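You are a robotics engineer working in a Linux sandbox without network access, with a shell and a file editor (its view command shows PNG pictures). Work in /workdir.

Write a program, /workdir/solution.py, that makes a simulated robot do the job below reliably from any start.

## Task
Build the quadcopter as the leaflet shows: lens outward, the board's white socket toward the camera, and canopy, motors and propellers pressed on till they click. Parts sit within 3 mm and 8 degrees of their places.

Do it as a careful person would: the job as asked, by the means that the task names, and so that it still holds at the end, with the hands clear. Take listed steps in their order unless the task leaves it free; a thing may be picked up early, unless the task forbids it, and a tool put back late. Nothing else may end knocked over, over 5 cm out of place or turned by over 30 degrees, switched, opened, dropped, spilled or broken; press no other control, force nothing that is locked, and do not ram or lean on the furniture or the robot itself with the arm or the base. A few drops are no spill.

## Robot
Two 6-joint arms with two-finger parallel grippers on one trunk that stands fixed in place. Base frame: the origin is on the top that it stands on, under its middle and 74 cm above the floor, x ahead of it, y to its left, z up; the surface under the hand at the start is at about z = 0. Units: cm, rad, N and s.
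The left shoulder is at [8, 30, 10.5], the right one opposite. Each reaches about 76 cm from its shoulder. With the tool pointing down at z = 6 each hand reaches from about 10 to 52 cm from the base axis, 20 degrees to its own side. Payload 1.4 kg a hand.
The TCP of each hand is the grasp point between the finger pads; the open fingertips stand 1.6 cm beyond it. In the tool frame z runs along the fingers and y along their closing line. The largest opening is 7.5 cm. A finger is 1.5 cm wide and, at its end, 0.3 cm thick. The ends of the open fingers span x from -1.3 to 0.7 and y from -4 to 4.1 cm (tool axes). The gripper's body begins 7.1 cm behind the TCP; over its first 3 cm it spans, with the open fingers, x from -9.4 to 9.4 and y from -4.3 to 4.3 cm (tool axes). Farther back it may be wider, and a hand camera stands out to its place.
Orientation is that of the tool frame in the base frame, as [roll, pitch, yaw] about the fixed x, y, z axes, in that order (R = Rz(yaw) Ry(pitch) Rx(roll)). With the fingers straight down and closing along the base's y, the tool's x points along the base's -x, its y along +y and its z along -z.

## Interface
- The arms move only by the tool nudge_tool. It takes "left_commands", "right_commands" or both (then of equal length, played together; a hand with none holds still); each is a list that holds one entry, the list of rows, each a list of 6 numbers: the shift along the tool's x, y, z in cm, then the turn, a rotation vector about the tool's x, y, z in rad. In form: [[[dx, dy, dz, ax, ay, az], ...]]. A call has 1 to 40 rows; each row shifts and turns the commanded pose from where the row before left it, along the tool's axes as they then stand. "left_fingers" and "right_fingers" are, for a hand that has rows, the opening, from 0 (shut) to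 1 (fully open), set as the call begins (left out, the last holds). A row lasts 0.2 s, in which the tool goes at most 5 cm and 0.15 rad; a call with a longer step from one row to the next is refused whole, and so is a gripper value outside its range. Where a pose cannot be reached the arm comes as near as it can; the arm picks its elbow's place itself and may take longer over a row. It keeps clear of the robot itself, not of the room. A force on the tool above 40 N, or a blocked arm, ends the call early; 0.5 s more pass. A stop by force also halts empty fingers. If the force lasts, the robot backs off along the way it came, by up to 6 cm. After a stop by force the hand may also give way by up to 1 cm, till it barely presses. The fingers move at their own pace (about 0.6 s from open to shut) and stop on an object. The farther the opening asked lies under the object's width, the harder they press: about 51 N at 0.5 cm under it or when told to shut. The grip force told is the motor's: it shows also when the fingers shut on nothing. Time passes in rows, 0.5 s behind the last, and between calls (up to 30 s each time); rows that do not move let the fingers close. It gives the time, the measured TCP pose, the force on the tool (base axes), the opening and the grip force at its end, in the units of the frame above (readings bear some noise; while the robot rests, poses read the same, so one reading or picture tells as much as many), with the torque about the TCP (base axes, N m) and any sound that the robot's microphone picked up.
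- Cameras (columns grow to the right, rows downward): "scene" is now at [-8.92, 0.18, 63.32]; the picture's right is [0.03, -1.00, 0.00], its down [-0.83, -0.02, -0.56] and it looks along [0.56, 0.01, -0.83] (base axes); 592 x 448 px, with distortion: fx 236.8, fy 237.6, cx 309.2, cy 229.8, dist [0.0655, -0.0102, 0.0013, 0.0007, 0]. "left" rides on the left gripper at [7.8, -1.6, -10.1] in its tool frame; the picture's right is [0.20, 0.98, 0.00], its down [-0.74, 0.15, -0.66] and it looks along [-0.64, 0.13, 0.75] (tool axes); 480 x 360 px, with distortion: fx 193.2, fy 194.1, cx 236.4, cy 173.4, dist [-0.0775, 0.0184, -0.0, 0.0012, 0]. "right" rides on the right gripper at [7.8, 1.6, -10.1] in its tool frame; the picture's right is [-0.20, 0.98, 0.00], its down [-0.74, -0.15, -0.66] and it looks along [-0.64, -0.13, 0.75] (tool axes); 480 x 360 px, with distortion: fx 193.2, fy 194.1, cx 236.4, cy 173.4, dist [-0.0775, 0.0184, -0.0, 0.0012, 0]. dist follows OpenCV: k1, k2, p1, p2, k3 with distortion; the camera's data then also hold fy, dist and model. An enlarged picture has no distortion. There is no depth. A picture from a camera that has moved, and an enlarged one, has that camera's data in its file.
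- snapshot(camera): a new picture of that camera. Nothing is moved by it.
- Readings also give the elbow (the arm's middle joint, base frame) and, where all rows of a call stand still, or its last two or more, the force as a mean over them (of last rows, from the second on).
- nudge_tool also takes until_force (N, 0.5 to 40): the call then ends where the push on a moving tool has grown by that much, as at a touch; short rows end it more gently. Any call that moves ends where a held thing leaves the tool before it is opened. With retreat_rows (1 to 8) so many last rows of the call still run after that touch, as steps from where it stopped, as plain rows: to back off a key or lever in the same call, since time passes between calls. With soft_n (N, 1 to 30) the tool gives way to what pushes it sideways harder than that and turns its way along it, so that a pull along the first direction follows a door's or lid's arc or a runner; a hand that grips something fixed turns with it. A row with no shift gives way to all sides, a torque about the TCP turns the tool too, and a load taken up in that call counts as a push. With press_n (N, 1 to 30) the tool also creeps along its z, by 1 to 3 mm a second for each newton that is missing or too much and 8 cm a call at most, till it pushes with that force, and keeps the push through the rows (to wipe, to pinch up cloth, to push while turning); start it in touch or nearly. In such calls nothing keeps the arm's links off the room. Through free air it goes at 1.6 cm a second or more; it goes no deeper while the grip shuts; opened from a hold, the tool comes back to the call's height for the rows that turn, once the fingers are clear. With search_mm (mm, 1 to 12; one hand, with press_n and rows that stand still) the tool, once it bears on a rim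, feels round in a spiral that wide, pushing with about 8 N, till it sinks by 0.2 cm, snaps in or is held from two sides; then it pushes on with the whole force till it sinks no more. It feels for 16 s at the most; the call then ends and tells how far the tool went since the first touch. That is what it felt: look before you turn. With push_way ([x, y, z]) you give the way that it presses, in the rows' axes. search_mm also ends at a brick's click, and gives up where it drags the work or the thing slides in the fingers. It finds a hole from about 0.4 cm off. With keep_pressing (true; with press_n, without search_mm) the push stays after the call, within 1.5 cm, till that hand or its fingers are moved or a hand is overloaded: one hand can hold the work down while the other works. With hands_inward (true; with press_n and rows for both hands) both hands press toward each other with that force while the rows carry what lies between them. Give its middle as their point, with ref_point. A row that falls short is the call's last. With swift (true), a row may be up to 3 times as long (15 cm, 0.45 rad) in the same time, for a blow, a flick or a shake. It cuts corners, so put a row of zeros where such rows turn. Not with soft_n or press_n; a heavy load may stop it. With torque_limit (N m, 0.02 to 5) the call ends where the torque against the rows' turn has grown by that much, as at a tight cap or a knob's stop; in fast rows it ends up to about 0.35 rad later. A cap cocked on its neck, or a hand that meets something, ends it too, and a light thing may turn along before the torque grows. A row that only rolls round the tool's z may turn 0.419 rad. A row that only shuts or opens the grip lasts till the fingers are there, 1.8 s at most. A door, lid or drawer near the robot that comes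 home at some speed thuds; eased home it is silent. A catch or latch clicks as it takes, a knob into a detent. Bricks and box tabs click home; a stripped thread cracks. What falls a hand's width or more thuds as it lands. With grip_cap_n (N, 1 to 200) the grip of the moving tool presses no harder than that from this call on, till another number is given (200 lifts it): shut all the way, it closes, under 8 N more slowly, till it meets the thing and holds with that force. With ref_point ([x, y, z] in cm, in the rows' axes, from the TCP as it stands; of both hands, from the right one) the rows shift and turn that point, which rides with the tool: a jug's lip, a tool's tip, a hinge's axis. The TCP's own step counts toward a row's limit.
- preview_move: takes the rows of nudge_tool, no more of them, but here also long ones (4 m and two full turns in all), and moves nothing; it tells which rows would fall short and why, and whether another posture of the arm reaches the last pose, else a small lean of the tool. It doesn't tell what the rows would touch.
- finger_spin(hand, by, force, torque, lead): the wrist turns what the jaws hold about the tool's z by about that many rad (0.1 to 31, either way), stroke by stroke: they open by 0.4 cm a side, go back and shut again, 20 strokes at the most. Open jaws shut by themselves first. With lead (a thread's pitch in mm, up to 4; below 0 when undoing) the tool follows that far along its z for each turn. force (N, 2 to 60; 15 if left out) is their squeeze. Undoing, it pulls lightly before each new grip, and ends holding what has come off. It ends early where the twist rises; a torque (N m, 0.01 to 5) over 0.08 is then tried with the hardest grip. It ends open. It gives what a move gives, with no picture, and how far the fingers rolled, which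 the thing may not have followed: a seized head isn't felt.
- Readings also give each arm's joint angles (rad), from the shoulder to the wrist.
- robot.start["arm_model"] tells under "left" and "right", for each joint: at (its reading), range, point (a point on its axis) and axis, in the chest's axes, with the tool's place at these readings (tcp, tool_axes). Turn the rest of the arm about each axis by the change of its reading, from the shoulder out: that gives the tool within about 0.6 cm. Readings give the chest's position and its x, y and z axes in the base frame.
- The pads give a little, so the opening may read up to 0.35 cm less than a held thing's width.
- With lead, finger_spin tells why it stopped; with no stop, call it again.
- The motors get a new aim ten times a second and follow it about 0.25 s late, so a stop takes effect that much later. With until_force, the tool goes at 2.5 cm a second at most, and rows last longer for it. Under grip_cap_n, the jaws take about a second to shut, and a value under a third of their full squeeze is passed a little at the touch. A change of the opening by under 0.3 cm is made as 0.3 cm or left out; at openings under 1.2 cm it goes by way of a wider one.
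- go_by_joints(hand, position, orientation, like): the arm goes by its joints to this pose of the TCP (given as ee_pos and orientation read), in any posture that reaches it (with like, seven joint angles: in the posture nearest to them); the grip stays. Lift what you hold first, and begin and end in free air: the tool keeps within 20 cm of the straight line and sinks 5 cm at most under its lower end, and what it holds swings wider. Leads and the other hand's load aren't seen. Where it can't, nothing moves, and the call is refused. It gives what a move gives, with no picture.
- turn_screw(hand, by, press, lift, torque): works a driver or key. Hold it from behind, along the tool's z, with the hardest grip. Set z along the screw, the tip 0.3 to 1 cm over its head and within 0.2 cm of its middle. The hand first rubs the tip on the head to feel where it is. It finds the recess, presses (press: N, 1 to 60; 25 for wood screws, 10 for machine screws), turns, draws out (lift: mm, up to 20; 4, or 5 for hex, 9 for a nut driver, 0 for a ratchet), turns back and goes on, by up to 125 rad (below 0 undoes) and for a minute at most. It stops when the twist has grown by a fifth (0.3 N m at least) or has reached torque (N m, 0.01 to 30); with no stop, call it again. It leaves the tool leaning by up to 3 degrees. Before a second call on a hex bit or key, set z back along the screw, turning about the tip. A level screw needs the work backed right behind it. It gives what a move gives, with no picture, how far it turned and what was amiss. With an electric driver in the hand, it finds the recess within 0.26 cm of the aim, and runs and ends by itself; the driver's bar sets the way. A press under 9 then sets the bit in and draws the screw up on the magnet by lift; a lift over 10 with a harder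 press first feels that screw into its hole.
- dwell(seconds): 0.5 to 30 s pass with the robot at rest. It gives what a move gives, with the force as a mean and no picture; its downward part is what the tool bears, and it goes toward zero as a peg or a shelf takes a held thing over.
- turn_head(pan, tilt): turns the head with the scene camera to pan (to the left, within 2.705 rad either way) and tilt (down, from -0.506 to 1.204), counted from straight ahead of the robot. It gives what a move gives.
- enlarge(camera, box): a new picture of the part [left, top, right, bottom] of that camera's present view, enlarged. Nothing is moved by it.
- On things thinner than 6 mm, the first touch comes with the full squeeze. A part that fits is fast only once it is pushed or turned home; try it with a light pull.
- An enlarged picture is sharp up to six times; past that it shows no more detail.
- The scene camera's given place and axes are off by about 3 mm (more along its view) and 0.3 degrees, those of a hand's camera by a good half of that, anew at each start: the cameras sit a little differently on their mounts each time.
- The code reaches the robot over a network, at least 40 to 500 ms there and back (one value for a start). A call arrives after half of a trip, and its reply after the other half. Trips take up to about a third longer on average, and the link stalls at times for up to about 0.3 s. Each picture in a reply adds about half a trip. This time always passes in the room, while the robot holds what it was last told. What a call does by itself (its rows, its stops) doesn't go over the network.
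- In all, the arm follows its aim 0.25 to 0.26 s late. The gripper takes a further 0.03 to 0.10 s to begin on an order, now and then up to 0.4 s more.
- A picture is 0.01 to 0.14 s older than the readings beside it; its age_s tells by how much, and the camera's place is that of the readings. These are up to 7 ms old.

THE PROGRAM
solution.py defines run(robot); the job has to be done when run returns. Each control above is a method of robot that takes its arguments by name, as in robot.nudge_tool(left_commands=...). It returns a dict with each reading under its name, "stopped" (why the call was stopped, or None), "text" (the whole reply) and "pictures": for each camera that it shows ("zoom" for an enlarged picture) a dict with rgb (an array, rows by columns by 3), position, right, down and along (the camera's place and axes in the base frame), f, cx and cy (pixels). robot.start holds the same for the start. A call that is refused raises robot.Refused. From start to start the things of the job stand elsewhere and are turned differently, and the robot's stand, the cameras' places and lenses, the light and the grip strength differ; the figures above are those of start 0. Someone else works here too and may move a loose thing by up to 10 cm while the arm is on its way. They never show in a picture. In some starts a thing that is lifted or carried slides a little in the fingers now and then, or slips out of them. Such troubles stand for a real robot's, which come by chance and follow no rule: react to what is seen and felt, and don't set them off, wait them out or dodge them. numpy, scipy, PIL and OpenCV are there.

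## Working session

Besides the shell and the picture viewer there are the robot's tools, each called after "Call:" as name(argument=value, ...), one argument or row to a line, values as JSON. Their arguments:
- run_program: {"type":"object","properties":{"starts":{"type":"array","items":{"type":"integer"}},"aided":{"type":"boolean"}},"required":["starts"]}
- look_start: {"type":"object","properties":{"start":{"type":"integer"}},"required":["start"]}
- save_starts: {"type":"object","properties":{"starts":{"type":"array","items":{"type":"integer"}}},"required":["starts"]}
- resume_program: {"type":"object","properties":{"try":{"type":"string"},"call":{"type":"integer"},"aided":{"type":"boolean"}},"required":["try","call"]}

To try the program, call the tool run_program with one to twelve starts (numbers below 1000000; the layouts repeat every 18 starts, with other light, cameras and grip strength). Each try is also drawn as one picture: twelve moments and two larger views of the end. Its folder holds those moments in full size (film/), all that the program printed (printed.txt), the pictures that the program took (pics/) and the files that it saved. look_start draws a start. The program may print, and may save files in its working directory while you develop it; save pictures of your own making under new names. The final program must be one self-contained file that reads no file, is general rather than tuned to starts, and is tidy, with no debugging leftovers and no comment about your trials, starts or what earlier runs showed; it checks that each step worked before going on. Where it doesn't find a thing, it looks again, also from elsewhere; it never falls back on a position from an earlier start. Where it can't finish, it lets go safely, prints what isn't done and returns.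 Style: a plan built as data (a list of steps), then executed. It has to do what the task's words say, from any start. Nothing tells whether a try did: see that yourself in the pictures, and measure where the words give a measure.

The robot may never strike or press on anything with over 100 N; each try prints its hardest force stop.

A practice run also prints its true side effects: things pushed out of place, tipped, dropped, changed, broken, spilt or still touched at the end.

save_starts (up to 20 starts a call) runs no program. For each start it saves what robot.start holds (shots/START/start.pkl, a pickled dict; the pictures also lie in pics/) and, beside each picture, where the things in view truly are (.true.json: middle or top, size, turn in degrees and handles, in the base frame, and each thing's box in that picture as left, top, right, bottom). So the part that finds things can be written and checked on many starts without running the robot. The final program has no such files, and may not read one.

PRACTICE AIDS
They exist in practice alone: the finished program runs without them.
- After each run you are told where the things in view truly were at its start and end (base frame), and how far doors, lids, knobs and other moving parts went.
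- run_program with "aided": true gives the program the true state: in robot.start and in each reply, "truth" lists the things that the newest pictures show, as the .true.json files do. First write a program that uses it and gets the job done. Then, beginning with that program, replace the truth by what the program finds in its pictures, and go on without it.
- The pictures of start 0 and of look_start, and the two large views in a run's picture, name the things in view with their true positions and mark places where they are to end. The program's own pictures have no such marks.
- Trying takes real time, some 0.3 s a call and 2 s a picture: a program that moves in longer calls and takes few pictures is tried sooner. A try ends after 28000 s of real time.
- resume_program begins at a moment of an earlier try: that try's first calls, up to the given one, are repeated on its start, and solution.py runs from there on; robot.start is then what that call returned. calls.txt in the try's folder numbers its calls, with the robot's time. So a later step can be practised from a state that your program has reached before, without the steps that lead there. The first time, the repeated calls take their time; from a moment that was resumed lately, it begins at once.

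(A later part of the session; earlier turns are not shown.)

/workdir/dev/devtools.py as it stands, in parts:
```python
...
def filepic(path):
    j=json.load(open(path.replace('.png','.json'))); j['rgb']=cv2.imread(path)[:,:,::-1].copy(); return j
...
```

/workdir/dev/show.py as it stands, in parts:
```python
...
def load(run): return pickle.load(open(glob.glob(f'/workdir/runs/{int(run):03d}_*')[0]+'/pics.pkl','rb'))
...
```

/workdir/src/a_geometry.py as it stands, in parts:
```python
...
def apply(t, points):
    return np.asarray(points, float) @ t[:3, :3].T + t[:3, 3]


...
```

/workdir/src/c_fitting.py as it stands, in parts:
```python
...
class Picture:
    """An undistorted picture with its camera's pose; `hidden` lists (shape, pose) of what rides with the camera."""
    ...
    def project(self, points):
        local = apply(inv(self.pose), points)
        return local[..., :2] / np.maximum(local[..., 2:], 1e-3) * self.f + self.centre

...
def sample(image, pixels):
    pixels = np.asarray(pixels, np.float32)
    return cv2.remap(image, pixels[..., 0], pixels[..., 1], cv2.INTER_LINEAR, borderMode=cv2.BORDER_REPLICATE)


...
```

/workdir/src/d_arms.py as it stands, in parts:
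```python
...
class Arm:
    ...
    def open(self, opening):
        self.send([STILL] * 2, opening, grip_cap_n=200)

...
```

```bash
cd /workdir && cat src/e_planning.py
```

```text
# ---------------------------------------------------------------- things, and ways to take and move them

class Thing:
    """Something on the bench. A part that is built in has a seat: its pose in the frame."""

    def __init__(self, kind, place, shape=None):
        self.kind, self.place, self.shape, self.seat = kind, place, shape or SHAPES[kind], None

    @property
    def middle(self):
        return apply(self.place, self.shape.middle)

    @property
    def body(self):
        return self.shape, self.place


# holds: the tool's yaw in the part, the point between the pads, the part's width there, and a cost.
# turns: how many turns about z leave the part the same. foot: half the size of what goes into the seat.
# Heights over the seat: proud, where it rests before it clicks; mouth, where it meets the rim; clear, where it is free.
Kind = namedtuple("Kind", "holds turns foot proud mouth clear")
ACROSS_X, ACROSS_Y = PI / 2, 0.0
PROPELLER = Kind([(ACROSS_Y, (0, 0, 0.85), 1.5, 0)], 2, (0.25, 0.25), 0.15, 0.8, 1.9)
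KINDS = {
    "battery": Kind([(ACROSS_X, (0, -0.4, 1.15), 2.5, 0), (ACROSS_Y, (0, 0, 1.15), 5.5, 3)],
                    2, (1.25, 2.75), 0, 0.5, 3.0),
    "board": Kind([(k * ACROSS_X, (0, 0, 1.0), 1.78, 0) for k in (-1, 1)]
                  + [(k * PI, (0, 0, 1.0), 1.58, 0.2) for k in (0, 1)], 1, (1.85, 1.85), 0, 0.55, 1.7),
    "canopy": Kind([(ACROSS_X, (0, 0, 1.3), 5.0, 0)], 4, (2.2, 2.2), 0.13, 0.38, 2.3),
    "camera": Kind([(k * ACROSS_X, (0, 0, z), 1.9, cost) for k in (-1, 1) for z, cost in ((1.75, 0), (1.3, 0.5))]
                   + [(k * PI, (0, -0.5, 1.5), 2.6, 9) for k in (0, 1)], 1, (0.95, 0.8), 0, 0.82, 1.9),
    "motor": Kind([(ACROSS_Y, (0, 0, 1.8), 1.8, 0), (ACROSS_Y, (0, 0, 1.2), 1.8, 0.3)], 24, (0.7, 0.7), 0.15, 0.93, 2.1),
    "orange": PROPELLER, "blue": PROPELLER}
PAD = np.array([0.03, 0, 1.05])  # the middle of the pads' round ends, in the tool's axes
HOVER, GAP_TO_TAKE, GAP_TO_LEAVE = 4.0, 0.8, 0.35

Grasp = namedtuple("Grasp", "tool width cost")
Move = namedtuple("Move", "cost arm grasp start end rest")  # the part's poses when taken, let go and at rest


@lru_cache(maxsize=None)
def grasps_of(kind):
    return [Grasp(pose(point, down(yaw) @ rot_y(lean)) @ pose(-PAD), width, cost)
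            for yaw, point, width, cost in KINDS[kind].holds for lean in np.radians(np.arange(-180, 180, 6))]


def twins(kind, place):
    turns = KINDS[kind].turns
    return [place @ pose(turn=rot_z(2 * PI * k / turns)) for k in range(turns)]


def lattice(xs, ys, zs, pitch):
    axes = [np.linspace(a, b, int((b - a) / pitch) + 2) for a, b in (xs, ys, zs)]
    points = np.stack(np.meshgrid(*axes), -1).reshape(-1, 3)
    return points[((points == points.min(0)) | (points == points.max(0))).any(1)]


@lru_cache(maxsize=64)
def hand_points(sign, opening):
    """Points all over a hand, in the tool's axes."""
    cuts = np.array(FINGER_CUTS)[::-1]
    levels = np.r_[np.arange(1.6, -1.5, -0.3), np.arange(-2, -6.1, -1.0)]
    front, rear, pad, back = (np.interp(levels, cuts[:, 0], column) for column in cuts.T[1:])
    fingers = [np.c_[front + share * (rear - front), s * (opening / 2 + y), levels]
               for s in (-1, 1) for y in (pad, back) for share in (0, 0.5, 1)]
    return np.vstack(fingers + [lattice((-9.4, 0.7), both(4.3), (-10.1, -7.1), 1.6),
                                lattice((-8, -0.8), both(3.6), (-27, -10.1), 4),
                                lattice((6.5, 10.2), (-1.6 * sign - 2, -1.6 * sign + 2), (-13, -9.3), 2)])


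def distance_to(points, things, enough):
    for thing in things:
        near = points[np.linalg.norm(points - thing.middle, axis=1) < thing.shape.radius + enough]
        if len(near):
            enough = thing.shape.distance(apply(inv(thing.place), near), enough)
    return enough


def clearance(points, things, enough):
    """How near points come to the bench or a thing on it, if nearer than enough."""
    return distance_to(points, things, min(enough, float(points[:, 2].min())))


def lean_of(tool):
    return PI - tilt_of(tool)


def levelled(turn):
    """A part's attitude, set right so that the axis that is nearest to upright stands upright."""
    axis = np.argmax(np.abs(turn[2]))
    return turn_onto(turn[:, axis] * np.sign(turn[2, axis]), UP) @ turn


def is_upright(place):
    return tilt_of(place) < 0.7


def fence(things):
    """Walls round the things on the bench: the hands keep inside them, as nothing is known of what lies beyond."""
    middles = np.array([thing.middle for thing in things])
    far = max(thing.middle[0] + (7 if thing.kind == "leaflet" else 12) for thing in things)
    right, left = min(middles[:, 1].min() - 15, -43), max(middles[:, 1].max() + 15, 43)
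    xs, ys = (-40, 110), both(110)
    return Shape([Solid(box(x, y, (0, 90)), "wall") for x, y in (((far, 110), ys), (xs, (-110, right)), (xs, (left, 110)))])


def lifted(arm, joints, height, inward):
    """Joints for the same tool turn at a height at least, and as much nearer to the shoulder as that needs."""
    tool = arm.tool_at(joints)
    home = np.r_[(shoulder(arm.sign) - apply(tool, -HAND))[:2], 0]
    for way in np.minimum(np.arange(inward, inward + 30, 1.5), max(norm(home) - 14, 0)):
        joints = arm.joints_for(pose(way * unit(home) + max(height - tool[2, 3], 0) * UP) @ tool)
        if room(joints) > 0.02:
            break
    return np.clip(joints, LOWEST, HIGHEST)


def route(arm, end, things, pace):
    """Joints along a way through free air, for the hand and what it holds."""
    points = hand_points(arm.sign, round(arm.width, 1))
    if arm.load:
        points = np.vstack([points, apply(arm.grip, arm.load.shape.outer)])
    things = [thing for thing in things if thing is not arm.load]

    def free(joints):
        cloud = apply(arm.tool_at(joints), points)
        return min(distance_to(cloud, things, 2.0), cloud[:, 2].min() - 1.8)

    start = arm.joints
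    first, last = (min(free(joints) - 0.2, 1.7) for joints in (start, end))
    for inward, height in itertools.product((0, 6, 14), (0, 7, 9.5, 13, 18, 26)):
        marks = [start, lifted(arm, start, height, inward), lifted(arm, end, height, inward), end]
        legs = list(zip(marks, marks[1:]))
        if all(free(joints) > needed for leg, needed in zip(legs, (first, 1.7, last)) for joints in arm.arc(*leg, 1.2)):
            return [joints for a, b in legs if norm(a - b) > 1e-4 for joints in arm.arc(a, b, pace)] or [end]
    raise Trouble(f"there is no free way for the {arm.side} arm")


def reach_cost(arm, tool, lean_price):
    """What speaks against working at a pose as far as the arm alone goes; infinite where it cannot."""
    if tool[2, 2] > -0.7 or abs(tool[2, 1]) > 0.42:
        return np.inf
    if min(arm.sign * tool[1, 3], arm.sign * apply(tool, -HAND)[1]) < -19:  # the other arm is parked there
        return np.inf
    spare = min(room(arm.joints_for(tool)), room(arm.joints_for(raised(tool, HOVER))) + 0.03)
    if spare < 0.05:
        return np.inf
    return (lean_price * lean_of(tool) ** 2 + 12 * tool[2, 1] ** 2 + 6 * max(0.25 - spare, 0)
            + norm(tool[:2, 3] - shoulder(arm.sign)[:2]) / 50)


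def crowding_cost(arm, tool, width, gap, things, wanted):
    """What speaks against a pose as far as the things round the hand go; infinite where it would touch one."""
    shut, opened = (hand_points(arm.sign, round(min(w, 7.5), 1)) for w in (width, width + 2 * gap))
    tips = np.tile(shut[:, 2] > -1.5, 5)
    points = np.vstack([apply(tool, shut)] + [apply(raised(tool, height), opened) for height in (0, 1, 2.2, HOVER)])
    far = clearance(points[~tips], things, 1.5)
    near = clearance(points[tips], things, wanted) if far > 0.5 else 0
    return 3 * (1 - near / wanted) + 2 * (1.5 - far) if near > 0.08 else np.inf


def cheapest(options, further_cost, limit=np.inf, enough=8):
    """The best of some (cost, ...) once a further cost, dear to work out, is added; None if there is none."""
    best = None
    for option in sorted(options, key=cost_of):
        if option[0] >= limit or not enough:
            break
        total = option[0] + further_cost(*option[1:])
        enough -= total < np.inf
        if total < limit:
            limit, best = total, (total, *option[1:])
    return best


def cost_of(option):
    return option[0] if option else np.inf


class Planner:
    """Finds the next move that brings a part nearer to one of some seats: into it, or to a free spot."""

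    def __init__(self, arms, part, seats, things):
        self.arms, self.part, self.seats = arms, part, seats
        self.things = [thing for thing in things if thing is not part]
        self.grasps, self.prospects = grasps_of(part.kind), {}
        self.seatings = [(found[0] + grasp.cost, arm, grasp, found[1])
                         for arm in arms for grasp in self.grasps if lean_of(grasp.tool) < 0.6 for seat in seats
                         if (found := self.best_twin(arm, grasp, seat, GAP_TO_LEAVE, 0.3, 8.0))]

    def next_move(self):
        place = self.part.place
        if not is_upright(place):
            return self.set_down(place, turning=True) or self.set_down(place)
        move = self.direct(place)
        return self.set_down(place, limit=cost_of(move) - 2.5) or move

    def best_twin(self, arm, grasp, place, gap, wanted, lean_price):
        def crowding(twin):
            return crowding_cost(arm, twin @ grasp.tool, grasp.width, gap, self.things, wanted)

        return cheapest([(reach_cost(arm, twin @ grasp.tool, lean_price), twin)
                         for twin in twins(self.part.kind, place)], crowding)

    def taking(self, arm, grasp, place):
        return self.best_twin(arm, grasp, place, GAP_TO_TAKE, 0.5, 1.0)

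    def direct(self, place):
        best = cheapest(self.seatings, lambda arm, grasp, seat: cost_of(self.taking(arm, grasp, place)), enough=30)
        if not best:
            return None
        cost, arm, grasp, seat = best
        return Move(cost, arm, grasp, self.taking(arm, grasp, place)[1], seat, None)

    def spots(self):
        """Free places on the bench between the arms, the roomiest and nearest first."""
        radius = np.linalg.norm(self.part.shape.corners[:, :2], axis=1).max()
        rated = []
        for x, y in itertools.product(np.arange(14, 46, 2.0), np.arange(-34, 35, 2.0)):
            free = distance_to(np.array([[x, y, 0.5], [x, y, 1.4]]), self.things, radius + 5) - radius
            way = norm(self.part.middle[:2] - (x, y)) + norm(self.seats[0][:2, 3] - (x, y))
            rated.append((way / 40 + 0.5 * (5 - free) if free > 1.5 else np.inf, x, y))
        chosen = []
        for cost, x, y in sorted(rated):
            if cost < np.inf and all(np.hypot(x - a, y - b) > 5 for _, a, b in chosen):
                chosen.append((cost, x, y))
        return chosen

    @staticmethod
    def attitudes(grasp, start, turning):
        """(cost, attitude when let go, attitude at rest). A part that is let go at a slant settles on its face."""
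        turn = levelled(start[:3, :3])
        if not turning:
            return [(0.0, turn, turn)]
        axis = turn @ grasp.tool[:3, 1]
        senses = [s for s in (-1, 1) if (rot(s * PI / 2 * axis) @ turn)[2, 2] > turn[2, 2] + 0.5]
        options = [(12 * slant ** 2, rot(s * (PI / 2 - slant) * axis) @ turn, rot(s * PI / 2 * axis) @ turn)
                   for s in senses for slant in (0.1, 0.2, 0.3, 0.4)]
        return [option for option in options if (option[1] @ grasp.tool[:3, :3])[2, 2] < -0.7]

    def takings(self, place, turning):
        return sorted(((found[0] + grasp.cost + slant_cost, arm, grasp, found[1], turn, rest)
                       for arm in self.arms for grasp in self.grasps if (found := self.taking(arm, grasp, place))
                       for slant_cost, turn, rest in self.attitudes(grasp, found[1], turning)), key=cost_of)

    def on_bench(self, x, y, turn):
        corners = (self.part.shape.corners - self.part.shape.middle) @ turn.T
        return pose((x, y, -corners[:, 2].min()), turn) @ pose(-self.part.shape.middle)

    def prospect(self, rest):
        """What the next move from a pose of rest would cost."""
        key = min(tuple(twin.round(1).ravel()) for twin in twins(self.part.kind, rest))
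        if key not in self.prospects:
            self.prospects[key] = (cost_of(self.direct(rest)) if is_upright(rest)
                                   else min(map(cost_of, self.takings(rest, True)), default=np.inf))
        return self.prospects[key]

    def set_down(self, place, turning=False, limit=np.inf):
        """The best move to a free spot, with or without a quarter turn toward upright, if it costs under limit."""
        def landing(arm, grasp, start, end, rest):
            cost = crowding_cost(arm, end @ grasp.tool, grasp.width, GAP_TO_LEAVE, self.things, 0.5)
            return cost if cost == np.inf else cost + min(self.prospect(rest), 20 if turning else np.inf)

        if limit < 7:
            return None
        takings, best, finds = self.takings(place, turning), None, 0
        takings = [option for arm in self.arms for option in [o for o in takings if o[1] is arm][:8]]
        for spot_cost, x, y in self.spots():
            options = []
            for (cost, arm, grasp, start, turn, rest), yaw in itertools.product(takings, np.arange(12) * PI / 6):
                end = self.on_bench(x, y, rot_z(yaw) @ turn)
                options.append((cost + spot_cost + reach_cost(arm, end @ grasp.tool, 1.0),
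                                arm, grasp, start, end, self.on_bench(x, y, rot_z(yaw) @ rest)))
            if found := cheapest(options, landing, limit):
                best, limit = Move(*found), found[0]
            finds += limit < 22
            if finds == 5:
                break
        return best
```

```bash
cd /workdir && cat src/g_skills.py
```

```text
# ---------------------------------------------------------------- taking, setting down and building in

GRIP, FIRM_GRIP = 35, 40  # N
TOUCH, STIFFNESS = 3.5, 25  # N that tell a touch, and N for each cm that a hand is told to go beyond it
SEEN = ("frame", "rest", "plank", *KINDS)


def doubt_in_hand(tool, place, spreads):
    """The covariance of a held part's pose, from its spreads along the tool's axes and about the pads."""
    carry = np.kron(np.eye(2), tool[:3, :3])
    carry[:3, 3:] = np.cross(tool[:3, :3].T, place[:3, 3] - apply(tool, PAD)).T
    return carry @ np.diag(np.square(spreads)) @ carry.T


class Aims:
    """The odds of where a mouth lies, round where it is seen."""

    def __init__(self):
        ticks = np.linspace(-0.24, 0.24, 33)
        self.spots = np.stack(np.meshgrid(ticks, ticks), -1)
        self.odds = 1 / (1 + (self.spots ** 2).sum(-1) / 0.07 ** 2) ** 2

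    def after_miss(self, landed):
        self.odds *= 1 - 0.8 * np.exp(-(np.linalg.norm(self.spots - landed, axis=-1) / 0.055) ** 4)
        return self.spots.reshape(-1, 2)[cv2.GaussianBlur(self.odds, (0, 0), 3).argmax()]


class Hands:
    """What the two arms can do with the things on the bench."""

    def __init__(self, robot):
        self.robot = robot
        self.arms = [Arm(robot, side, robot.start["pictures"][side]) for side in SIDES]
        self.things, self.frame = [Thing("robot", pose())], None

    def others(self, thing):
        """What may hide a part of a thing."""
        return [other.body for other in self.things if other is not thing and other.kind in SEEN
                and norm(other.middle - thing.middle) < other.shape.radius + thing.shape.radius + 3]

    def put_frame(self, place):
        self.frame.place = place
        for thing in self.things:
            if thing.seat is not None:
                thing.place = place @ thing.seat

    def park(self, arm):
        joints = PARKED
        if np.abs(arm.joints - joints).max() > 0.1:
            arm.follow(route(arm, joints, self.things, 4.5))

    def travel(self, arm, tool, **options):
        self.park(self.arms[arm is self.arms[0]])
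        arm.follow(route(arm, arm.joints_for(tool), self.things, 3.0 if arm.load else 4.5), **options)
        if arm.load:
            arm.load.place = arm.tool @ arm.grip

    # looking

    def find(self, arm, thing, span, doubt):
        """Fits a thing that lies within span of where it is thought to be."""
        others, shape = self.others(thing), thing.shape
        wide = arm.look(thing.middle, 2 * (shape.radius + span))
        start, _ = slide_onto(wide, shape, thing.place, span, others)
        fit = fit_edges([wide], shape, start, doubt, others, (18, 9, 4), thing.place)
        log('find', thing.kind, fit, thing.place, wide, shape, others)
        if fit.match < 0.45 or fit.seen < 30:
            raise Trouble(f"the {thing.kind} is not where it was")
        return fit.pose

    def refit(self, pictures, thing, doubt, reaches=(16, 8, 4)):
        others = self.others(thing)
        fit = fit_edges(pictures, thing.shape, thing.place, doubt, others, reaches)
        log('refit', thing.kind, fit, thing.place, pictures[0], thing.shape, others)
        if fit.match < 0.4 or fit.seen < 30:
            raise Trouble(f"the {thing.kind} is not where it should be")
        return fit.pose

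    def calibrate(self, arm):
        """Learns the errors of an arm's readings from the frame, and its camera's seat from its own fingers."""
        true = self.frame.place
        outward = np.arctan2(*(true[:2, 3] - shoulder(arm.sign)[:2])[::-1])
        for k, (height, roll, lean) in enumerate(((13, 0, 0), (9, 1.1, 0.15), (9, -1.1, -0.15))):
            turn = down(outward + roll) @ rot_y(lean)
            view = lifted(arm, arm.joints_for(pose(true[:3, 3] + 3 * turn[:, 0] + height * UP, turn)), height, 0)
            self.travel(arm, arm.tool_at(view), opening=7.5)
            if k == 0:
                picture, shape = arm.look(apply(arm.tool, (0, 0, -0.5)), 9), finger_shape(round(arm.width, 2), "black", 0, 6)
                picture.hidden = []
                fit = fit_edges([picture], shape, arm.tool, np.array([0.2] * 3 + [0.003] * 3))
                log('fingers', arm.side, fit, arm.tool, picture, shape, [])
                if fit.match > 0.3:
                    arm.mount = inv(fit.pose) @ picture.pose
            seen = self.find(arm, self.frame, 4.5 if k == 0 else 2.5, np.array([3, 3, 2, 0.08, 0.08, 0.1]))
            arm.learn(seen, true, [0.12, 0.12, 0.08, 0.005, 0.005, 0.008])
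            log('errors', np.degrees(arm.errors[:6]), arm.errors[6:])

    def fit_load(self, arm, picture, spreads):
        arm.load.place = arm.tool @ arm.grip
        return self.refit([picture], arm.load, doubt_in_hand(arm.tool, arm.load.place, spreads), (12, 6, 3))

    def look_at_load(self, arm):
        return arm.look(apply(arm.tool @ arm.grip, arm.load.shape.middle), 2 * arm.load.shape.radius + 1.2)

    def slide_of_load(self, arm, picture):
        """How far the held part has slid in a picture, and its pose now."""
        part = arm.load
        if arm.width < arm.held_width - 0.3:
            raise Trouble(f"the {part.kind} slipped out of the fingers")
        place = self.fit_load(arm, picture, [0.1, 0.03, 0.1, 0.01, 0.1, 0.01])
        before, after = (picture.project(apply(t, part.shape.outer)) for t in (part.place, place))
        slide = np.linalg.norm(after - before, axis=1).mean() / picture.scale(part.middle)
        log('slide', slide)
        return slide, place

    def check_load(self, arm, picture=None):
        """Makes sure that the part is still held, and notes it if it has slid."""
        if picture and self.slide_of_load(arm, picture)[0] < 0.05:
            return
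        slide, place = self.slide_of_load(arm, self.look_at_load(arm))
        if slide > 0.03:
            arm.load.place, arm.grip = place, inv(arm.tool) @ place

    # handling

    def take(self, move, part):
        arm, grasp, part.place = move.arm, move.grasp, move.start
        slant = 0.15 if part.kind in ("orange", "blue") else 0.015
        self.travel(arm, raised(part.place @ grasp.tool, HOVER), opening=grasp.width + 2 * GAP_TO_TAKE)
        part.place = self.find(arm, part, 1.5, np.array([1, 1, 0.3, slant, slant, 0.2]))
        height = 0.9
        for _ in range(5):
            arm.glide(raised(part.place @ grasp.tool, height))
            picture = arm.look(part.middle, 2 * part.shape.radius + 1.2)
            part.place = self.refit([picture], part, np.array([0.3, 0.3, 0.2, slant, slant, 0.05]))
            miss = step_between(arm.tool, part.place @ grasp.tool)
            log('miss', miss[:3], np.degrees(miss[3:]))
            if norm(miss[:2]) < 0.2 and abs(miss[2]) < 0.12:
                break
            height = 0
        arm.shut(GRIP)
        if abs(arm.width - grasp.width + 0.1) > 0.4:
            raise Trouble(f"the fingers did not close on the {part.kind}")
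        arm.load, arm.grip, arm.held_width = part, inv(arm.tool) @ part.place, arm.width
        arm.grip[1, 3] -= apply(arm.grip, apply(grasp.tool, PAD))[1]
        arm.rise(HOVER)
        picture = self.look_at_load(arm)
        arm.grip = inv(arm.tool) @ self.fit_load(arm, picture, [0.1, 0.1, 0.1, 0.015, 0.03, 0.05])
        log('grip', step_between(inv(grasp.tool), arm.grip))

    def let_go(self, arm):
        arm.open(arm.held_width + 2 * GAP_TO_LEAVE + 0.1)
        arm.load = None
        arm.rise(HOVER)

    def push(self, arm, force, rows=8):
        arm.send([STILL] * rows, press_n=force, push_way=[float(v) for v in -arm.tool[2, :3]])

    def set_down(self, move, part):
        arm = move.arm
        self.travel(arm, raised(move.end @ inv(arm.grip), HOVER))
        self.check_load(arm)
        lowest = apply(move.end, part.shape.outer)[:, 2].min()
        arm.glide(raised(move.end @ inv(arm.grip), 0.5 - lowest))
        self.push(arm, 2)
        log('landed', step_between(move.end, arm.tool @ arm.grip))
        self.look_at_load(arm)
        self.let_go(arm)
        part.place = move.rest
        part.place = self.find(arm, part, 1.5, np.array([1, 1, 0.3, 0.015, 0.015, 0.2]))

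    def see_load(self, arm, seat):
        """The held part's pose in the frame, as the hand's camera sees the two now."""
        arm.load.place = arm.tool @ arm.grip
        picture = arm.look(apply(self.frame.place, seat[:3, 3] * 0.75), 12)
        self.put_frame(self.refit([picture], self.frame, np.array([0.3, 0.3, 0.1, 0.004, 0.004, 0.03]), (12, 6, 3)))
        self.check_load(arm, picture)
        place = inv(self.frame.place) @ arm.tool @ arm.grip
        log('miss', step_between(seat, place)[:3], np.degrees(step_between(seat, place)[3:]), 'F', arm.force)
        return place

    def hold_over(self, arm, seat, height):
        arm.come_down(raised(self.frame.place @ seat, height) @ inv(arm.grip), 0.9)

    def line_up(self, arm, seat, height, allowed):
        for _ in range(3):
            self.hold_over(arm, seat, height)
            if norm(step_between(seat, self.see_load(arm, seat))[:2]) < allowed:
                break

    def sink(self, arm, floor, free):
        """Goes down till the load bears on something or is as low as floor; free is the force read in free air."""
        for _ in range(int(((arm.tool @ arm.grip)[2, 3] - floor) / 0.2) + 3):
            if arm.force[2] - free > TOUCH or (arm.tool @ arm.grip)[2, 3] < floor:
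                break
            arm.rise(-0.2)

    def enter(self, arm, seat):
        """Gets the part into its seat. Each touch on the rim tells its true height and one place where the mouth isn't."""
        part, kind = arm.load, KINDS[arm.load.kind]
        self.line_up(arm, seat, kind.clear, 0.3)
        self.line_up(arm, seat, kind.mouth + 0.35, 0.15)
        free, aims, aim, height = arm.force[2], Aims(), seat, kind.mouth - 0.2
        for _ in range(14):
            self.hold_over(arm, aim, height)
            self.sink(arm, (self.frame.place @ aim)[2, 3] - 0.2, free)
            place = self.see_load(arm, seat)
            top = (place[2, 3] - seat[2, 3]) + np.abs(place[2, :2]) @ kind.foot
            log('ENTER', part.kind, top)
            if top < (kind.mouth + kind.proud) / 2:
                return free
            sight = place[:3, 3] - apply(inv(self.frame.place) @ arm.tool, arm.mount[:3, 3])
            seeming = pose(sight / sight[2] * np.clip(top - kind.mouth, -0.25, 0.25)) @ seat
            aim = pose((*aims.after_miss(place[:2, 3] - seeming[:2, 3]), 0)) @ seeming
            height = kind.mouth + np.clip((arm.force[2] - free - TOUCH) / STIFFNESS, 0, 0.3)
            log('blocked at', place[:2, 3] - seeming[:2, 3], 'next', aim[:2, 3] - seeming[:2, 3])
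        raise Trouble(f"the {part.kind} does not go in")

    def click(self, arm):
        for force in (12, 20, 30):
            if "snap" not in arm.heard:
                self.push(arm, force)
        self.push(arm, 1)
        if "snap" not in arm.heard:
            raise Trouble(f"the {arm.load.kind} does not click")

    def build_in(self, move, part):
        arm, kind, seat = move.arm, KINDS[part.kind], inv(self.frame.place) @ move.end
        self.travel(arm, raised(move.end @ inv(arm.grip), HOVER))
        self.check_load(arm)
        self.put_frame(self.find(arm, self.frame, 1.5, np.array([1, 1, 0.4, 0.02, 0.02, 0.05])))
        arm.heard = ""
        free = self.enter(arm, seat)
        if kind.proud:
            self.click(arm)
            self.see_load(arm, seat)
        else:
            arm.rise(np.clip((arm.force[2] - free) / STIFFNESS, 0, 0.3))
        self.let_go(arm)
        part.seat = seat
        self.put_frame(self.frame.place)
        self.put_frame(self.find(arm, self.frame, 1.0, np.array([1, 1, 0.4, 0.02, 0.02, 0.05])))
        picture = arm.look(part.middle, 2 * part.shape.radius + 1.5)
        miss = step_between(part.place, self.refit([picture], part, np.array([0.2] * 3 + [0.1] * 3)))
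        log('SEATED', part.kind, miss[:3], np.degrees(miss[3:]))
        part.place = self.refit([picture], part, np.array([0.1, 0.1, 0.005, 0.001, 0.001, 0.03]))
        part.seat = inv(self.frame.place) @ part.place
        log('seat', part.seat[:3, 3])
```

```bash
cd /workdir && cat dev/harness.py dev/devtools.py dev/sf.py dev/lg.sh; cat solution.py; cat tmp/s1.py
```

```text
import sys, os, time, traceback; sys.path.insert(0,'/workdir/dev')
import devtools as D
from devtools import *
cv2.setNumThreads(1)
LOG=open('log.txt','w'); os.makedirs('fits',exist_ok=True); ST=dict(n=0,clock=0,fits=0,t0=time.time())
def fmt(x):
    if isinstance(x,np.ndarray): return '['+' '.join('%.2f'%v for v in x.ravel())+']'
    if isinstance(x,float): return '%.2f'%x
    return str(x)
def log(*a):
    if len(a)==7 and isinstance(a[2],Fit):
        tag,kind,fit,before,pic,shape,others=a; d=step_between(before,fit.pose); k=ST['fits']=ST['fits']+1
        try:
            im=np.clip(pic.rgb*1.15,0,255).astype('u1'); l=outline(pic,shape,fit.pose,others,700)
            for (x,y),w in zip(l.pixels,l.weights): im[int(round(y)),int(round(x))]=(255,255,0) if w>.5 else (255,80,255)
            cv2.imwrite('fits/%04d.jpg'%k,im[:,:,::-1],[1,92])
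            pickle.dump(dict(call=getattr(pic,'call',ST['n']),pose=pic.pose,kind=kind,before=before,fit=fit.pose,width=ST.get('width'),tool=pic.hidden[0][1] if pic.hidden else None,others=[(next((n for n,s in SHAPES.items() if s is o[0]),None),o[1]) for o in others]),open('fits/%04d.pkl'%k,'wb'))
        except Exception as e: print('draw',e,file=LOG)
        a=('  #%d'%k,tag,kind,'m%.2f n%d'%(fit.match,fit.seen),d[:3],np.degrees(d[3:]))
    print(*map(fmt,a),file=LOG,flush=True)
D.log=log
class Proxy:
    def __init__(s,r): s.r=r; s.start=r.start; s.Refused=r.Refused; s.truth=r.start.get('truth'); s.seen=set(r.start)|{h+" joints allow a turn about the tool's z of" for h in SIDES}
    def __getattr__(s,name):
        def f(**k):
            r=getattr(s.r,name)(**k); ST['n']+=1; ST['clock']=r.get('clock',ST['clock'])
            if r.get('truth'): s.truth=r['truth']
            if name not in('enlarge','snapshot'):
                h='left' if 'left_commands' in k else 'right'; ST['width']=r[h+'_width']
                extra={x:r[x] for x in r if x not in s.seen and x not in('truth','text') and 'mean force' not in x}
                opts={x:(round(v,2) if isinstance(v,float) else v) for x,v in k.items() if 'commands' not in x and x!='push_way'}
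                print('%d t%.0f %s%d %s -> %s F%s w%.2f g%.0f %s %s'%(ST['n'],ST['clock'],h[0].upper(),len(k.get(h+'_commands',[[]])[0]),opts or '',fmt(np.array(r[h+'_ee_pos'])),' '.join('%.0f'%v for v in r[h+'_wrist_force']),r[h+'_width'],r[h+'_finger_force'],r.get('stopped') or '',extra or ''),file=LOG,flush=True)
            elif r.get('heard'): print('HEARD in picture',r['heard'],file=LOG,flush=True)
            return r
        return f
def dump(h,extra=None):
    st=dict(things=[(t.kind,t.place,t.seat) for t in h.things],arms=[(a.errors,a.doubt,a.mount) for a in h.arms],lens=[{k:v for k,v in a.lens.items()} for a in h.arms],extra=extra)
    pickle.dump(st,open('state_%d.pkl'%ST['n'],'wb')); log('STATE',ST['n'])
def restore(robot,path,cls):
    st=pickle.load(open(path,'rb')); robot.start=dict(robot.start); robot.start['pictures']=dict(robot.start.get('pictures') or {},left=st['lens'][0],right=st['lens'][1])
    ST['n']=int(path.split('_')[-1][:-4])
    h=cls(robot); h.things=[]
    for k,p,s in st['things']:
        if k=='fence': continue
        t=Thing(k,p); t.seat=s; h.things.append(t)
    h.things.append(Thing('fence',pose(),fence(h.things)))
    h.frame=[t for t in h.things if t.kind=='frame'][0]
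    for a,(e,d,m) in zip(h.arms,st['arms']): a.errors,a.doubt,a.mount=e,d,m
    return h
SEATS=[('battery',pose((0,0,1.5))),('board',pose((0,0,3.43))),('canopy',pose((0,0,3.2))),('camera',pose((0,POCKET,1.5)))]+[('motor',pose((sx*CUP,sy*CUP,1.5))) for sx,sy in CORNERS]+[('orange' if sx==sy else 'blue',pose((sx*CUP,sy*CUP,3.7))) for sx,sy in CORNERS]
def aided(robot,steps,state=None):
    robot=Proxy(robot)
    try:
        if state: h=restore(robot,state,Hands)
        else:
            h=Hands(robot)
            for a in h.arms: h.park(a)
            r=robot.snapshot(camera='scene')
            h.things+=[Thing(k,T) for k,T in map(truth_pose,robot.truth) if k]; h.frame=[t for t in h.things if t.kind=='frame'][0]
            h.things.append(Thing('fence',pose(),fence(h.things)))
            for a in h.arms: h.calibrate(a)
        for i in steps:
            dump(h); kind,seat=SEATS[i]; log('=====',kind)
            c=[t for t in h.things if t.kind==kind and t.seat is None]
            base={'canopy':'board','orange':'motor','blue':'motor'}.get(kind)
            b=[t for t in h.things if t.kind==base and t.seat is not None and norm((t.seat-seat)[:2,3])<1]
            if b: seat=pose((*b[0].seat[:2,3],seat[2,3]),rot_z(wrap(yaw_of(b[0].seat),PI/2)*(kind=='canopy')))
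            p=min(c,key=lambda t:norm(t.middle-apply(h.frame.place,seat[:3,3])))
            while p.seat is None:
                m=Planner(h.arms,p,[h.frame.place@seat],h.things).next_move()
                log('MOVE',m.arm.side,m.rest is not None,np.degrees(lean_of(m.start@m.grasp.tool)),np.degrees(lean_of(m.end@m.grasp.tool)),m.cost)
                try:
                    h.take(m,p)
                    (h.build_in if m.rest is None else h.set_down)(m,p)
                except Trouble as e:
                    if 'left the tool' not in str(e): raise
                    log('Trouble',e); m.arm.load=None; m.arm.open(4); h.park(m.arm); robot.snapshot(camera='scene')
                    c=[T for k,T in map(truth_pose,robot.truth) if k==kind]; o=[t.middle for t in h.things if t is not p and t.kind==kind]
                    p.place=max(c,key=lambda T:min([norm(T[:3,3]-x) for x in o]+[99]))
        dump(h)
    except Exception:
        log(traceback.format_exc()); print(traceback.format_exc()[-600:])
    print('calls',ST['n'],'clock',ST['clock'],'wall',time.time()-ST['t0'])
import glob, pickle, json, sys
def loadsrc(ns, upto='z'):
    for f in sorted(glob.glob('/workdir/src/*.py')):
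        if f.split('/')[-1][0]<=upto: exec(compile(open(f).read(),f,'exec'),ns)
loadsrc(globals())
from show import grid, load
np.set_printoptions(precision=3,suppress=True,linewidth=170)
def draw(pic,items,k=1,gain=1.3,cols=((255,255,0),(255,0,255),(0,255,0),(255,255,255))):
    im=np.clip(pic.rgb*gain,0,255).astype('u1')
    if k!=1: im=cv2.resize(im,None,fx=k,fy=k,interpolation=cv2.INTER_CUBIC)
    for i,(sh,T) in enumerate(items):
        l=outline(pic,sh,T,[x for j,x in enumerate(items) if j!=i],count=900)
        for (x,y),w in zip((l.pixels+0.5)*k-0.5,l.weights):
            im[int(round(y)),int(round(x))]=cols[i%4] if w>0.5 else (255,80,80)
    return im
def filepic(path):
    j=json.load(open(path.replace('.png','.json'))); j['rgb']=cv2.imread(path)[:,:,::-1].copy(); return j
def fitparams(build,params,free,groups,iters=4,reach=(6,4,3,3),verbose=True,sig=0.3,doubt=(1,1,1,.1,.1,.1)):
    """groups: list of [pictures, pose, others]; joint fit of poses and params"""
    P=dict(params)
    for it in range(iters):
        keys=set(G[4] if len(G)>4 else None for G in groups); B_=lambda Q:{k:(build(Q) if k is None else build(Q,k)) for k in keys}
        SH=B_(P); n=len(free); H=np.eye(n)/sig**2; g=-np.array([P[k]-params[k] for k in free])/sig**2
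        SH2=[]
        for k in free:
            Q=dict(P);Q[k]+=0.004;SH2.append(B_(Q))
        for G in groups:
            key=G[4] if len(G)>4 else None; sh=SH[key]; sh2=[x[key] for x in SH2]
            pics,T=G[0],G[1]; oth=G[2] if len(G)>2 else ()
            f=fit_edges(pics,sh,T,np.array(G[3] if len(G)>3 else doubt),oth,reaches=(reach[it],),count=900);G[1]=T=f.pose
            Js=[];ws=[];rs=[]
            for p in pics:
                l=outline(p,sh,T,oth,900)
                if not len(l.points): continue
                off,st=edge_candidates(p,l,reach[it])
                v=st*np.exp(-0.5*(off/(reach[it]/2.2))**2);su=v.sum(1)
                loc=apply(inv(T),l.points)
                # which edge each point lies on
                A=sh.ends[:,0];B=sh.ends[:,1]-A
                t=np.clip(np.einsum('nek,ek->ne',loc[:,None]-A,B)/(B*B).sum(1),0,1)
                e=np.linalg.norm(A+t[...,None]*B-loc[:,None],axis=2).argmin(1); t=t[np.arange(len(e)),e]
                Jp=np.zeros((len(e),n))
                for i,s2 in enumerate(sh2):
                    d=np.zeros((len(e),3))
                    for o in np.unique(sh.owner[e]):
                        m=sh.owner[e]==o; c=s2.solids[o].corners
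                        for end,wt in((0,1-t[m]),(1,t[m])):
                            X=sh.ends[e[m],end]; d[m]+=wt[:,None]*(c[np.linalg.norm(X[:,None]-c,axis=2).argmin(1)]-X)
                    Jp[:,i]=((p.project(apply(T,loc+d))-l.pixels)*l.normals).sum(1)/0.004
                Js.append(np.c_[slopes(p,l,T[:3,3]),Jp]);ws.append(l.weights*su/(su+.15));rs.append((v*off).sum(1)/(su+1e-9))
            J=np.vstack(Js);w=np.concatenate(ws);r=np.concatenate(rs)
            A=J.T@(J*w[:,None]);b=J.T@(w*r);A[:6,:6]+=np.diag(1/np.square(G[3] if len(G)>3 else doubt))
            K=A[6:,:6]@np.linalg.inv(A[:6,:6]);H+=A[6:,6:]-K@A[:6,6:];g+=b[6:]-K@b[:6]
            if verbose and it==iters-1: print('match %.2f rms %.2f'%(f.match,np.sqrt((w*r*r).sum()/w.sum())),end='; ')
        d=np.linalg.solve(H,g)
        for k,x in zip(free,d):P[k]+=x
    sd=np.sqrt(np.diag(np.linalg.inv(H)))
    if verbose: print('\n'+', '.join('%s=%.3f(%.3f)'%(k,P[k],s) for k,s in zip(free,sd)))
    return P

def toolpose(p,h):
    st=p['state']; return pose(st[h+'_ee_pos'],Rotation.from_euler('xyz',st[h+'_orientation']).as_matrix())

NAMES={'quadcopter frame':'frame','flight battery':'battery','flight board':'board','flight camera':'camera','quadcopter motor':'motor','orange propeller':'orange','blue propeller':'blue','white canopy':'canopy','board rest':'rest','propeller board':'plank','quadcopter leaflet':'leaflet'}
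def truth_pose(t):
    k=NAMES.get(t['name']); c=np.array(t['centre'],float); yaw=np.radians(t['yaw'])
    if k is None: return None,None
    if k=='motor' and t['tilt']>45:
        R=rot_z(yaw)@rot_y(PI/2); return k,pose(c-R@[0,0,1.5],R)
    if k=='leaflet': yaw+=PI/2
    z=t['foot_top_z'][0] if t['tilt']<2 else c[2]-t['size'][2]/2
    if k=='camera': c=c+rot_z(yaw)@[0,0.45,0]
    return k,pose([c[0],c[1],z],rot_z(yaw))
def truth_list(s):
    t=[]
    for h in('scene','left','right'):
        for x in json.load(open(f'/workdir/shots/{s}/pics/000_{h}.true.json'))['things']:
            if not any(y['centre']==x['centre'] and y['name']==x['name'] for y in t): t.append(x)
    return t
import sys,glob; sys.path.insert(0,'/workdir/dev')
from show import grid
from PIL import Image
d=glob.glob(f'/workdir/runs/{int(sys.argv[1]):03d}_*')[0]
def f(i): return d+'/fits/%04d.jpg'%int(i) if i.isdigit() else glob.glob(d+'/pics/%03d_*.png'%int(i[1:]))[0]
grid([Image.open(f(i)).convert('RGB') for i in sys.argv[4:]],'/workdir/tmp/a.png',int(sys.argv[2]),sys.argv[4:],float(sys.argv[3]))
#!/bin/bash
# usage: lg.sh RUN [from-pattern] ; compact log
f=$(ls -d /workdir/runs/$(printf %03d $1)_*)/log.txt
sed -n "/${2:-=====}/,${3:-\$}p" $f | grep -v "slide 0.0[0-2]" | grep -v "refit frame" | sed "s/'//g; s/grip_cap_n/cap/; s/left_fingers/f/; s/right_fingers/f/" | cut -c1-140
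import sys; sys.path.insert(0,'/workdir/dev')
def run(robot):
    import harness
    from harness import np, pickle, Hands, PARKED, Picture, zoom_box, inv, apply, time
    h=Hands(robot); t0=time.time()
    for a in h.arms: h.park(a)
    out=dict(start=robot.start['pictures'],tiles=[])
    r=robot.snapshot(camera='scene'); out['scene']=r['pictures']['scene']; out['truth']=r['truth']
    for a in h.arms: out[a.side]=robot.snapshot(camera=a.side)['pictures'][a.side]; out[a.side+'_tool']=a.tool
    lens=out['scene']; P=Picture(lens); H,W=lens['rgb'].shape[:2]
    loc=apply(inv(P.pose),[[x,y,0] for x in(-4,27,58) for y in(-52,0,52)]); fl=loc[:,:2]/loc[:,2:]; s=(fl**2).sum(1)[:,None]
    px=fl*(1+lens['dist'][0]*s+lens['dist'][1]*s*s)*lens['f']+(lens['cx'],lens['cy'])
    lo,hi=np.maximum(px.min(0),0),np.minimum(px.max(0),(W,H)); size=np.array([W,H])//4
    n=np.ceil((hi-lo)/(size-6)).astype(int)
    for y in np.linspace(lo[1],hi[1]-size[1],n[1]):
        for x in np.linspace(lo[0],hi[0]-size[0],n[0]):
            b=[int(x),int(y),int(x)+int(size[0]),int(y)+int(size[1])]
            out['tiles'].append(dict(robot.enlarge(camera='scene',box=b)['pictures']['zoom'],box=b))
    pickle.dump(out,open('survey.pkl','wb')); print(n,time.time()-t0)
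import sys; sys.path.insert(0,'/workdir/dev')
from devtools import *
F=sorted(glob.glob('runs/01[78]_*/survey.pkl'))
d=pickle.load(open(F[0],'rb'))
for t in d['tiles'][:3]: print(t['box'],t['rgb'].shape,t['f'],t['cx'],t['cy'],t['along'],t['rgb'].mean())
print(d['scene']['along'],d['scene']['f'])
def mosaic(tiles):
    f=tiles[0]['f']; lo=np.min([-np.array([t['cx'],t['cy']])*f/t['f'] for t in tiles],0); hi=np.max([(np.array(t['rgb'].shape[1::-1])-[t['cx'],t['cy']])*f/t['f'] for t in tiles],0)
    size=tuple((hi-lo).astype(int)); im=np.zeros((size[1],size[0],3),'u1')
    for t in tiles:
        s=f/t['f']; M=np.array([[s,0,-(t['cx']-.5)*s-lo[0]-.5],[0,s,-(t['cy']-.5)*s-lo[1]-.5]])
        cv2.warpAffine(t['rgb'],M,size,im,cv2.INTER_LINEAR,cv2.BORDER_TRANSPARENT)
    return im
ims=[mosaic(pickle.load(open(f,'rb'))['tiles']) for f in (F[0],F[4])]
print(ims[0].shape)
grid(ims,'tmp/a.png',1,None,0.75)
```

```bash
cd /workdir && dev/lg.sh 16 "===== motor" | head -40; ls runs/016_start1/fits | tail; cat dev/show.py; cat dev/exp2.py | head -20
```

```text
===== motor
MOVE left True 42.00 36.54 5.58
130 t164 L24 {f: 0.45} -> [33.66 9.55 6.46] F-1 0 -0 w3.41 g0  
  #16 find motor m0.72 n302 [0.12 0.32 -0.03] [-0.15 -0.24 0.48]
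132 t165 L3  -> [33.55 9.71 2.91] F-0 -1 0 w3.41 g0  
  #17 refit motor m0.53 n392 [-0.24 -0.02 -0.02] [0.18 0.44 -0.17]
miss [-0.06 0.01 -0.82] [0.07 0.61 0.04]
134 t166 L1  -> [33.51 9.76 2.06] F0 -0 0 w3.41 g0  
  #18 refit motor m0.28 n318 [0.98 -0.17 -0.31] [0.64 1.48 2.78]
Traceback (most recent call last):
  File "/workdir/dev/harness.py", line 73, in aided
    h.take(m,p)
    ~~~~~~^^^^^
  File "/workdir/src/g_skills.py", line 135, in take
    part.place = self.refit([picture], part, np.array([0.3, 0.3, 0.2, slant, slant, 0.05]))
                 ~~~~~~~~~~^^^^^^^^^^^^^^^^^^^^^^^^^^^^^^^^^^^^^^^^^^^^^^^^^^^^^^^^^^^^^^^^
  File "/workdir/src/g_skills.py", line 76, in refit
    raise Trouble(f"the {thing.kind} is not where it should be")
devtools.Trouble: the motor is not where it should be

0014.jpg
0014.pkl
0015.jpg
0015.pkl
0016.jpg
0016.pkl
0017.jpg
0017.pkl
0018.jpg
0018.pkl
import pickle,sys,glob,numpy as np
from PIL import Image,ImageDraw
def grid(ims,out,cols,labels=None,scale=1):
    ims=[Image.fromarray(i) if isinstance(i,np.ndarray) else i for i in ims]
    if scale!=1: ims=[i.resize((int(i.width*scale),int(i.height*scale)),Image.LANCZOS) for i in ims]
    w=max(i.width for i in ims);h=max(i.height for i in ims)
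    M=Image.new('RGB',(w*cols,h*((len(ims)+cols-1)//cols)))
    for k,i in enumerate(ims):
        if labels: ImageDraw.Draw(i).text((2,2),str(labels[k]),fill=(255,255,0))
        M.paste(i,((k%cols)*w,(k//cols)*h))
    M.save(out)
def load(run): return pickle.load(open(glob.glob(f'/workdir/runs/{int(run):03d}_*')[0]+'/pics.pkl','rb'))
if __name__=='__main__':
    P=load(sys.argv[1]); idx=[int(i) for i in sys.argv[4:]]
    grid([P[i]['rgb'] for i in idx],'/workdir/tmp/a.png',int(sys.argv[2]),[f"{i} {P[i]['tag']}" for i in idx],float(sys.argv[3]))
from harness import *
def views(h,targets,out,spec):
    for side,roll,lean,ht in spec:
        arm=h.arms[side]; c=targets[0][0]; outward=np.arctan2(*(c[:2]-shoulder(arm.sign)[:2])[::-1])
        turn=down(outward+roll)@rot_y(lean); tool=pose(c+ht*UP-0.3*ht*turn[:,0]*0,turn)
        if room(arm.joints_for(tool))<0.02: continue
        h.travel(arm,tool,opening=7.5)
        w=arm.look(h.frame.middle,17); T,_=slide_onto(w,h.frame.shape,h.frame.place,1.2,h.others(h.frame))
        f=fit_edges([w],h.frame.shape,T,np.array([1,1,1,.03,.03,.05]),h.others(h.frame),(14,7,3,3)); log('view','frame',f,h.frame.place,w,h.frame.shape,h.others(h.frame))
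        ps=[w]+[arm.look(apply(f.pose@inv(h.frame.place),c),fld) for c,fld in targets]
        out.append([dict(rgb=p.rgb.astype('u1'),f=p.f,centre=p.centre,pose=inv(f.pose)@p.pose,tool=inv(f.pose)@arm.tool,width=arm.width) for p in ps])
    pickle.dump(out,open('views.pkl','wb'))
SPEC=[(0,0,0,4),(0,1.5,0,4),(0,-1.5,0,4),(1,0,0,4),(1,1.5,0,4),(1,-1.5,0,4),(0,0.7,0.5,5),(1,-0.7,-0.4,5)]
def show_under(h,kind,tag):
    p=min([t for t in h.things if t.kind==kind and t.seat is None],key=lambda t:norm(t.middle-[25,0,0]))
    pl=Planner(h.arms,p,[h.frame.place@pose((0,0,9))],h.things)
    t=[t for t in pl.takings(p.place,False)][0]; m=Move(0,t[1],t[2],t[3],t[3],t[3]); h.take(m,p); arm=m.arm; other=h.arms[arm is h.arms[0]]
    for k in range(2):
        # point the tool at the other arm's camera
        cam=(other.tool@other.mount); target=apply(cam,[0,-4+0*k,17]); z=unit(cam[:3,3]-target+[0,0,6*k-3]); 
```

```bash
cd /workdir && python3 dev/sf.py 16 3 1 16 17 18
```

```text
(no output)
```

View /workdir/tmp/a.png

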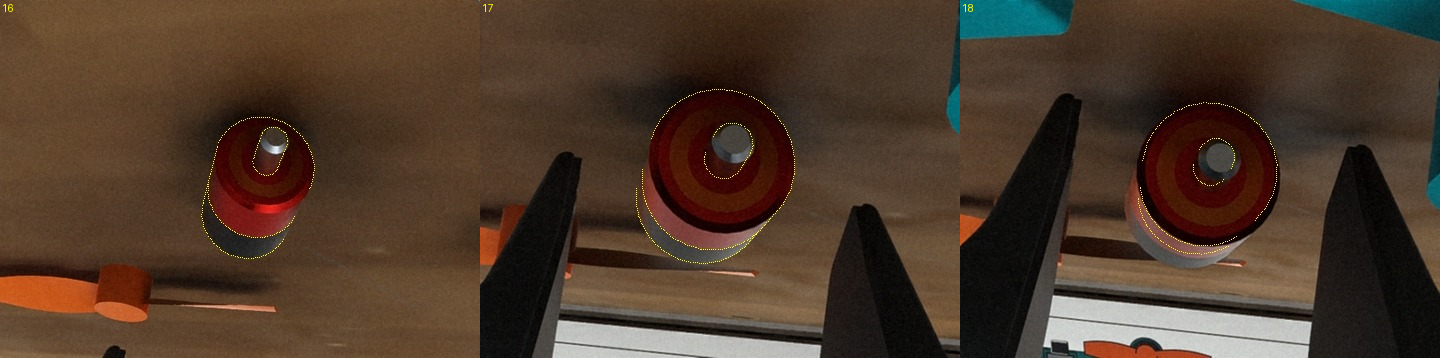

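```bash
cd /workdir && ls runs/016_start1/pics | tail -5; df -h /workdir | tail -1; cat > tmp/m1.py <<'EOF'
import sys; sys.path.insert(0,'/workdir/dev')
from devtools import *
fs=sorted(glob.glob('runs/016_start1/pics/*zoom*.png'))[-3:]
for n,f in zip((16,17,18),fs):
    d=pickle.load(open('runs/016_start1/fits/%04d.pkl'%n,'rb')); p=Picture(filepic(f)); p.pose=d['pose']
    if n==17:
        T=d['fit']
        for r in np.arange(0.2,1.0,0.025):
            a=np.linspace(0,2*PI,60); pts=apply(T,np.c_[r*np.cos(a),r*np.sin(a),np.full(60,2.2)])
            c=np.median(sample(p.rgb,p.project(pts)[None])[0],0); print('%.3f'%r,c.round(),end=' | ')
        print()
    if n==18:
        for xy in [(1140-960,205),(1200-960,256),(1195-960,263),(1100-960,60),(1200-960,80),(1250-960,300)]:
            print(xy,p.smooth[xy[1],xy[0]].round(),[round(float(c[xy[1],xy[0]]),2) for c in p.chroma])
EOF
python3 tmp/m1.py
```

```text
156_zoom.png
158_zoom.json
158_zoom.png
160_zoom.json
160_zoom.png
/dev/vda        252G  2.1G   80G   3% /
0.200 [51. 15. 10.] | 0.225 [52. 12.  8.] | 0.250 [54.  8.  6.] | 0.275 [54.  6.  4.] | 0.300 [54.  5.  4.] | 0.325 [54.  5.  4.] | 0.350 [53.  5.  3.] | 0.375 [53.  3.  3.] | 0.400 [53.  5.  2.] | 0.425 [56. 10.  3.] | 0.450 [62. 21.  5.] | 0.475 [61. 21.  4.] | 0.500 [60. 20.  4.] | 0.525 [60. 19.  4.] | 0.550 [60. 20.  3.] | 0.575 [59. 19.  3.] | 0.600 [61. 19.  3.] | 0.625 [61. 20.  4.] | 0.650 [57. 13.  3.] | 0.675 [55.  6.  2.] | 0.700 [59.  3.  2.] | 0.725 [56.  4.  2.] | 0.750 [57.  4.  2.] | 0.775 [54.  4.  3.] | 0.800 [37.  2.  1.] | 0.825 [30.  2.  1.] | 0.850 [28.  3.  2.] | 0.875 [26.  3.  2.] | 0.900 [46. 17. 15.] | 0.925 [65. 46. 34.] | 0.950 [62. 44. 33.] | 0.975 [62. 44. 34.] | 
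(180, 205) [131.  72.  63.] [0.55, -0.13, 4.93]
(240, 256) [128.  96.  93.] [0.27, -0.03, 4.91]
(235, 263) [88. 88. 85.] [0.01, -0.03, 4.57]
(140, 60) [57. 42. 30.] [0.27, -0.26, 4.18]
(240, 80) [36. 19. 11.] [0.49, -0.35, 3.79]
(290, 300) [97. 93. 89.] [0.03, -0.04, 4.65]
```

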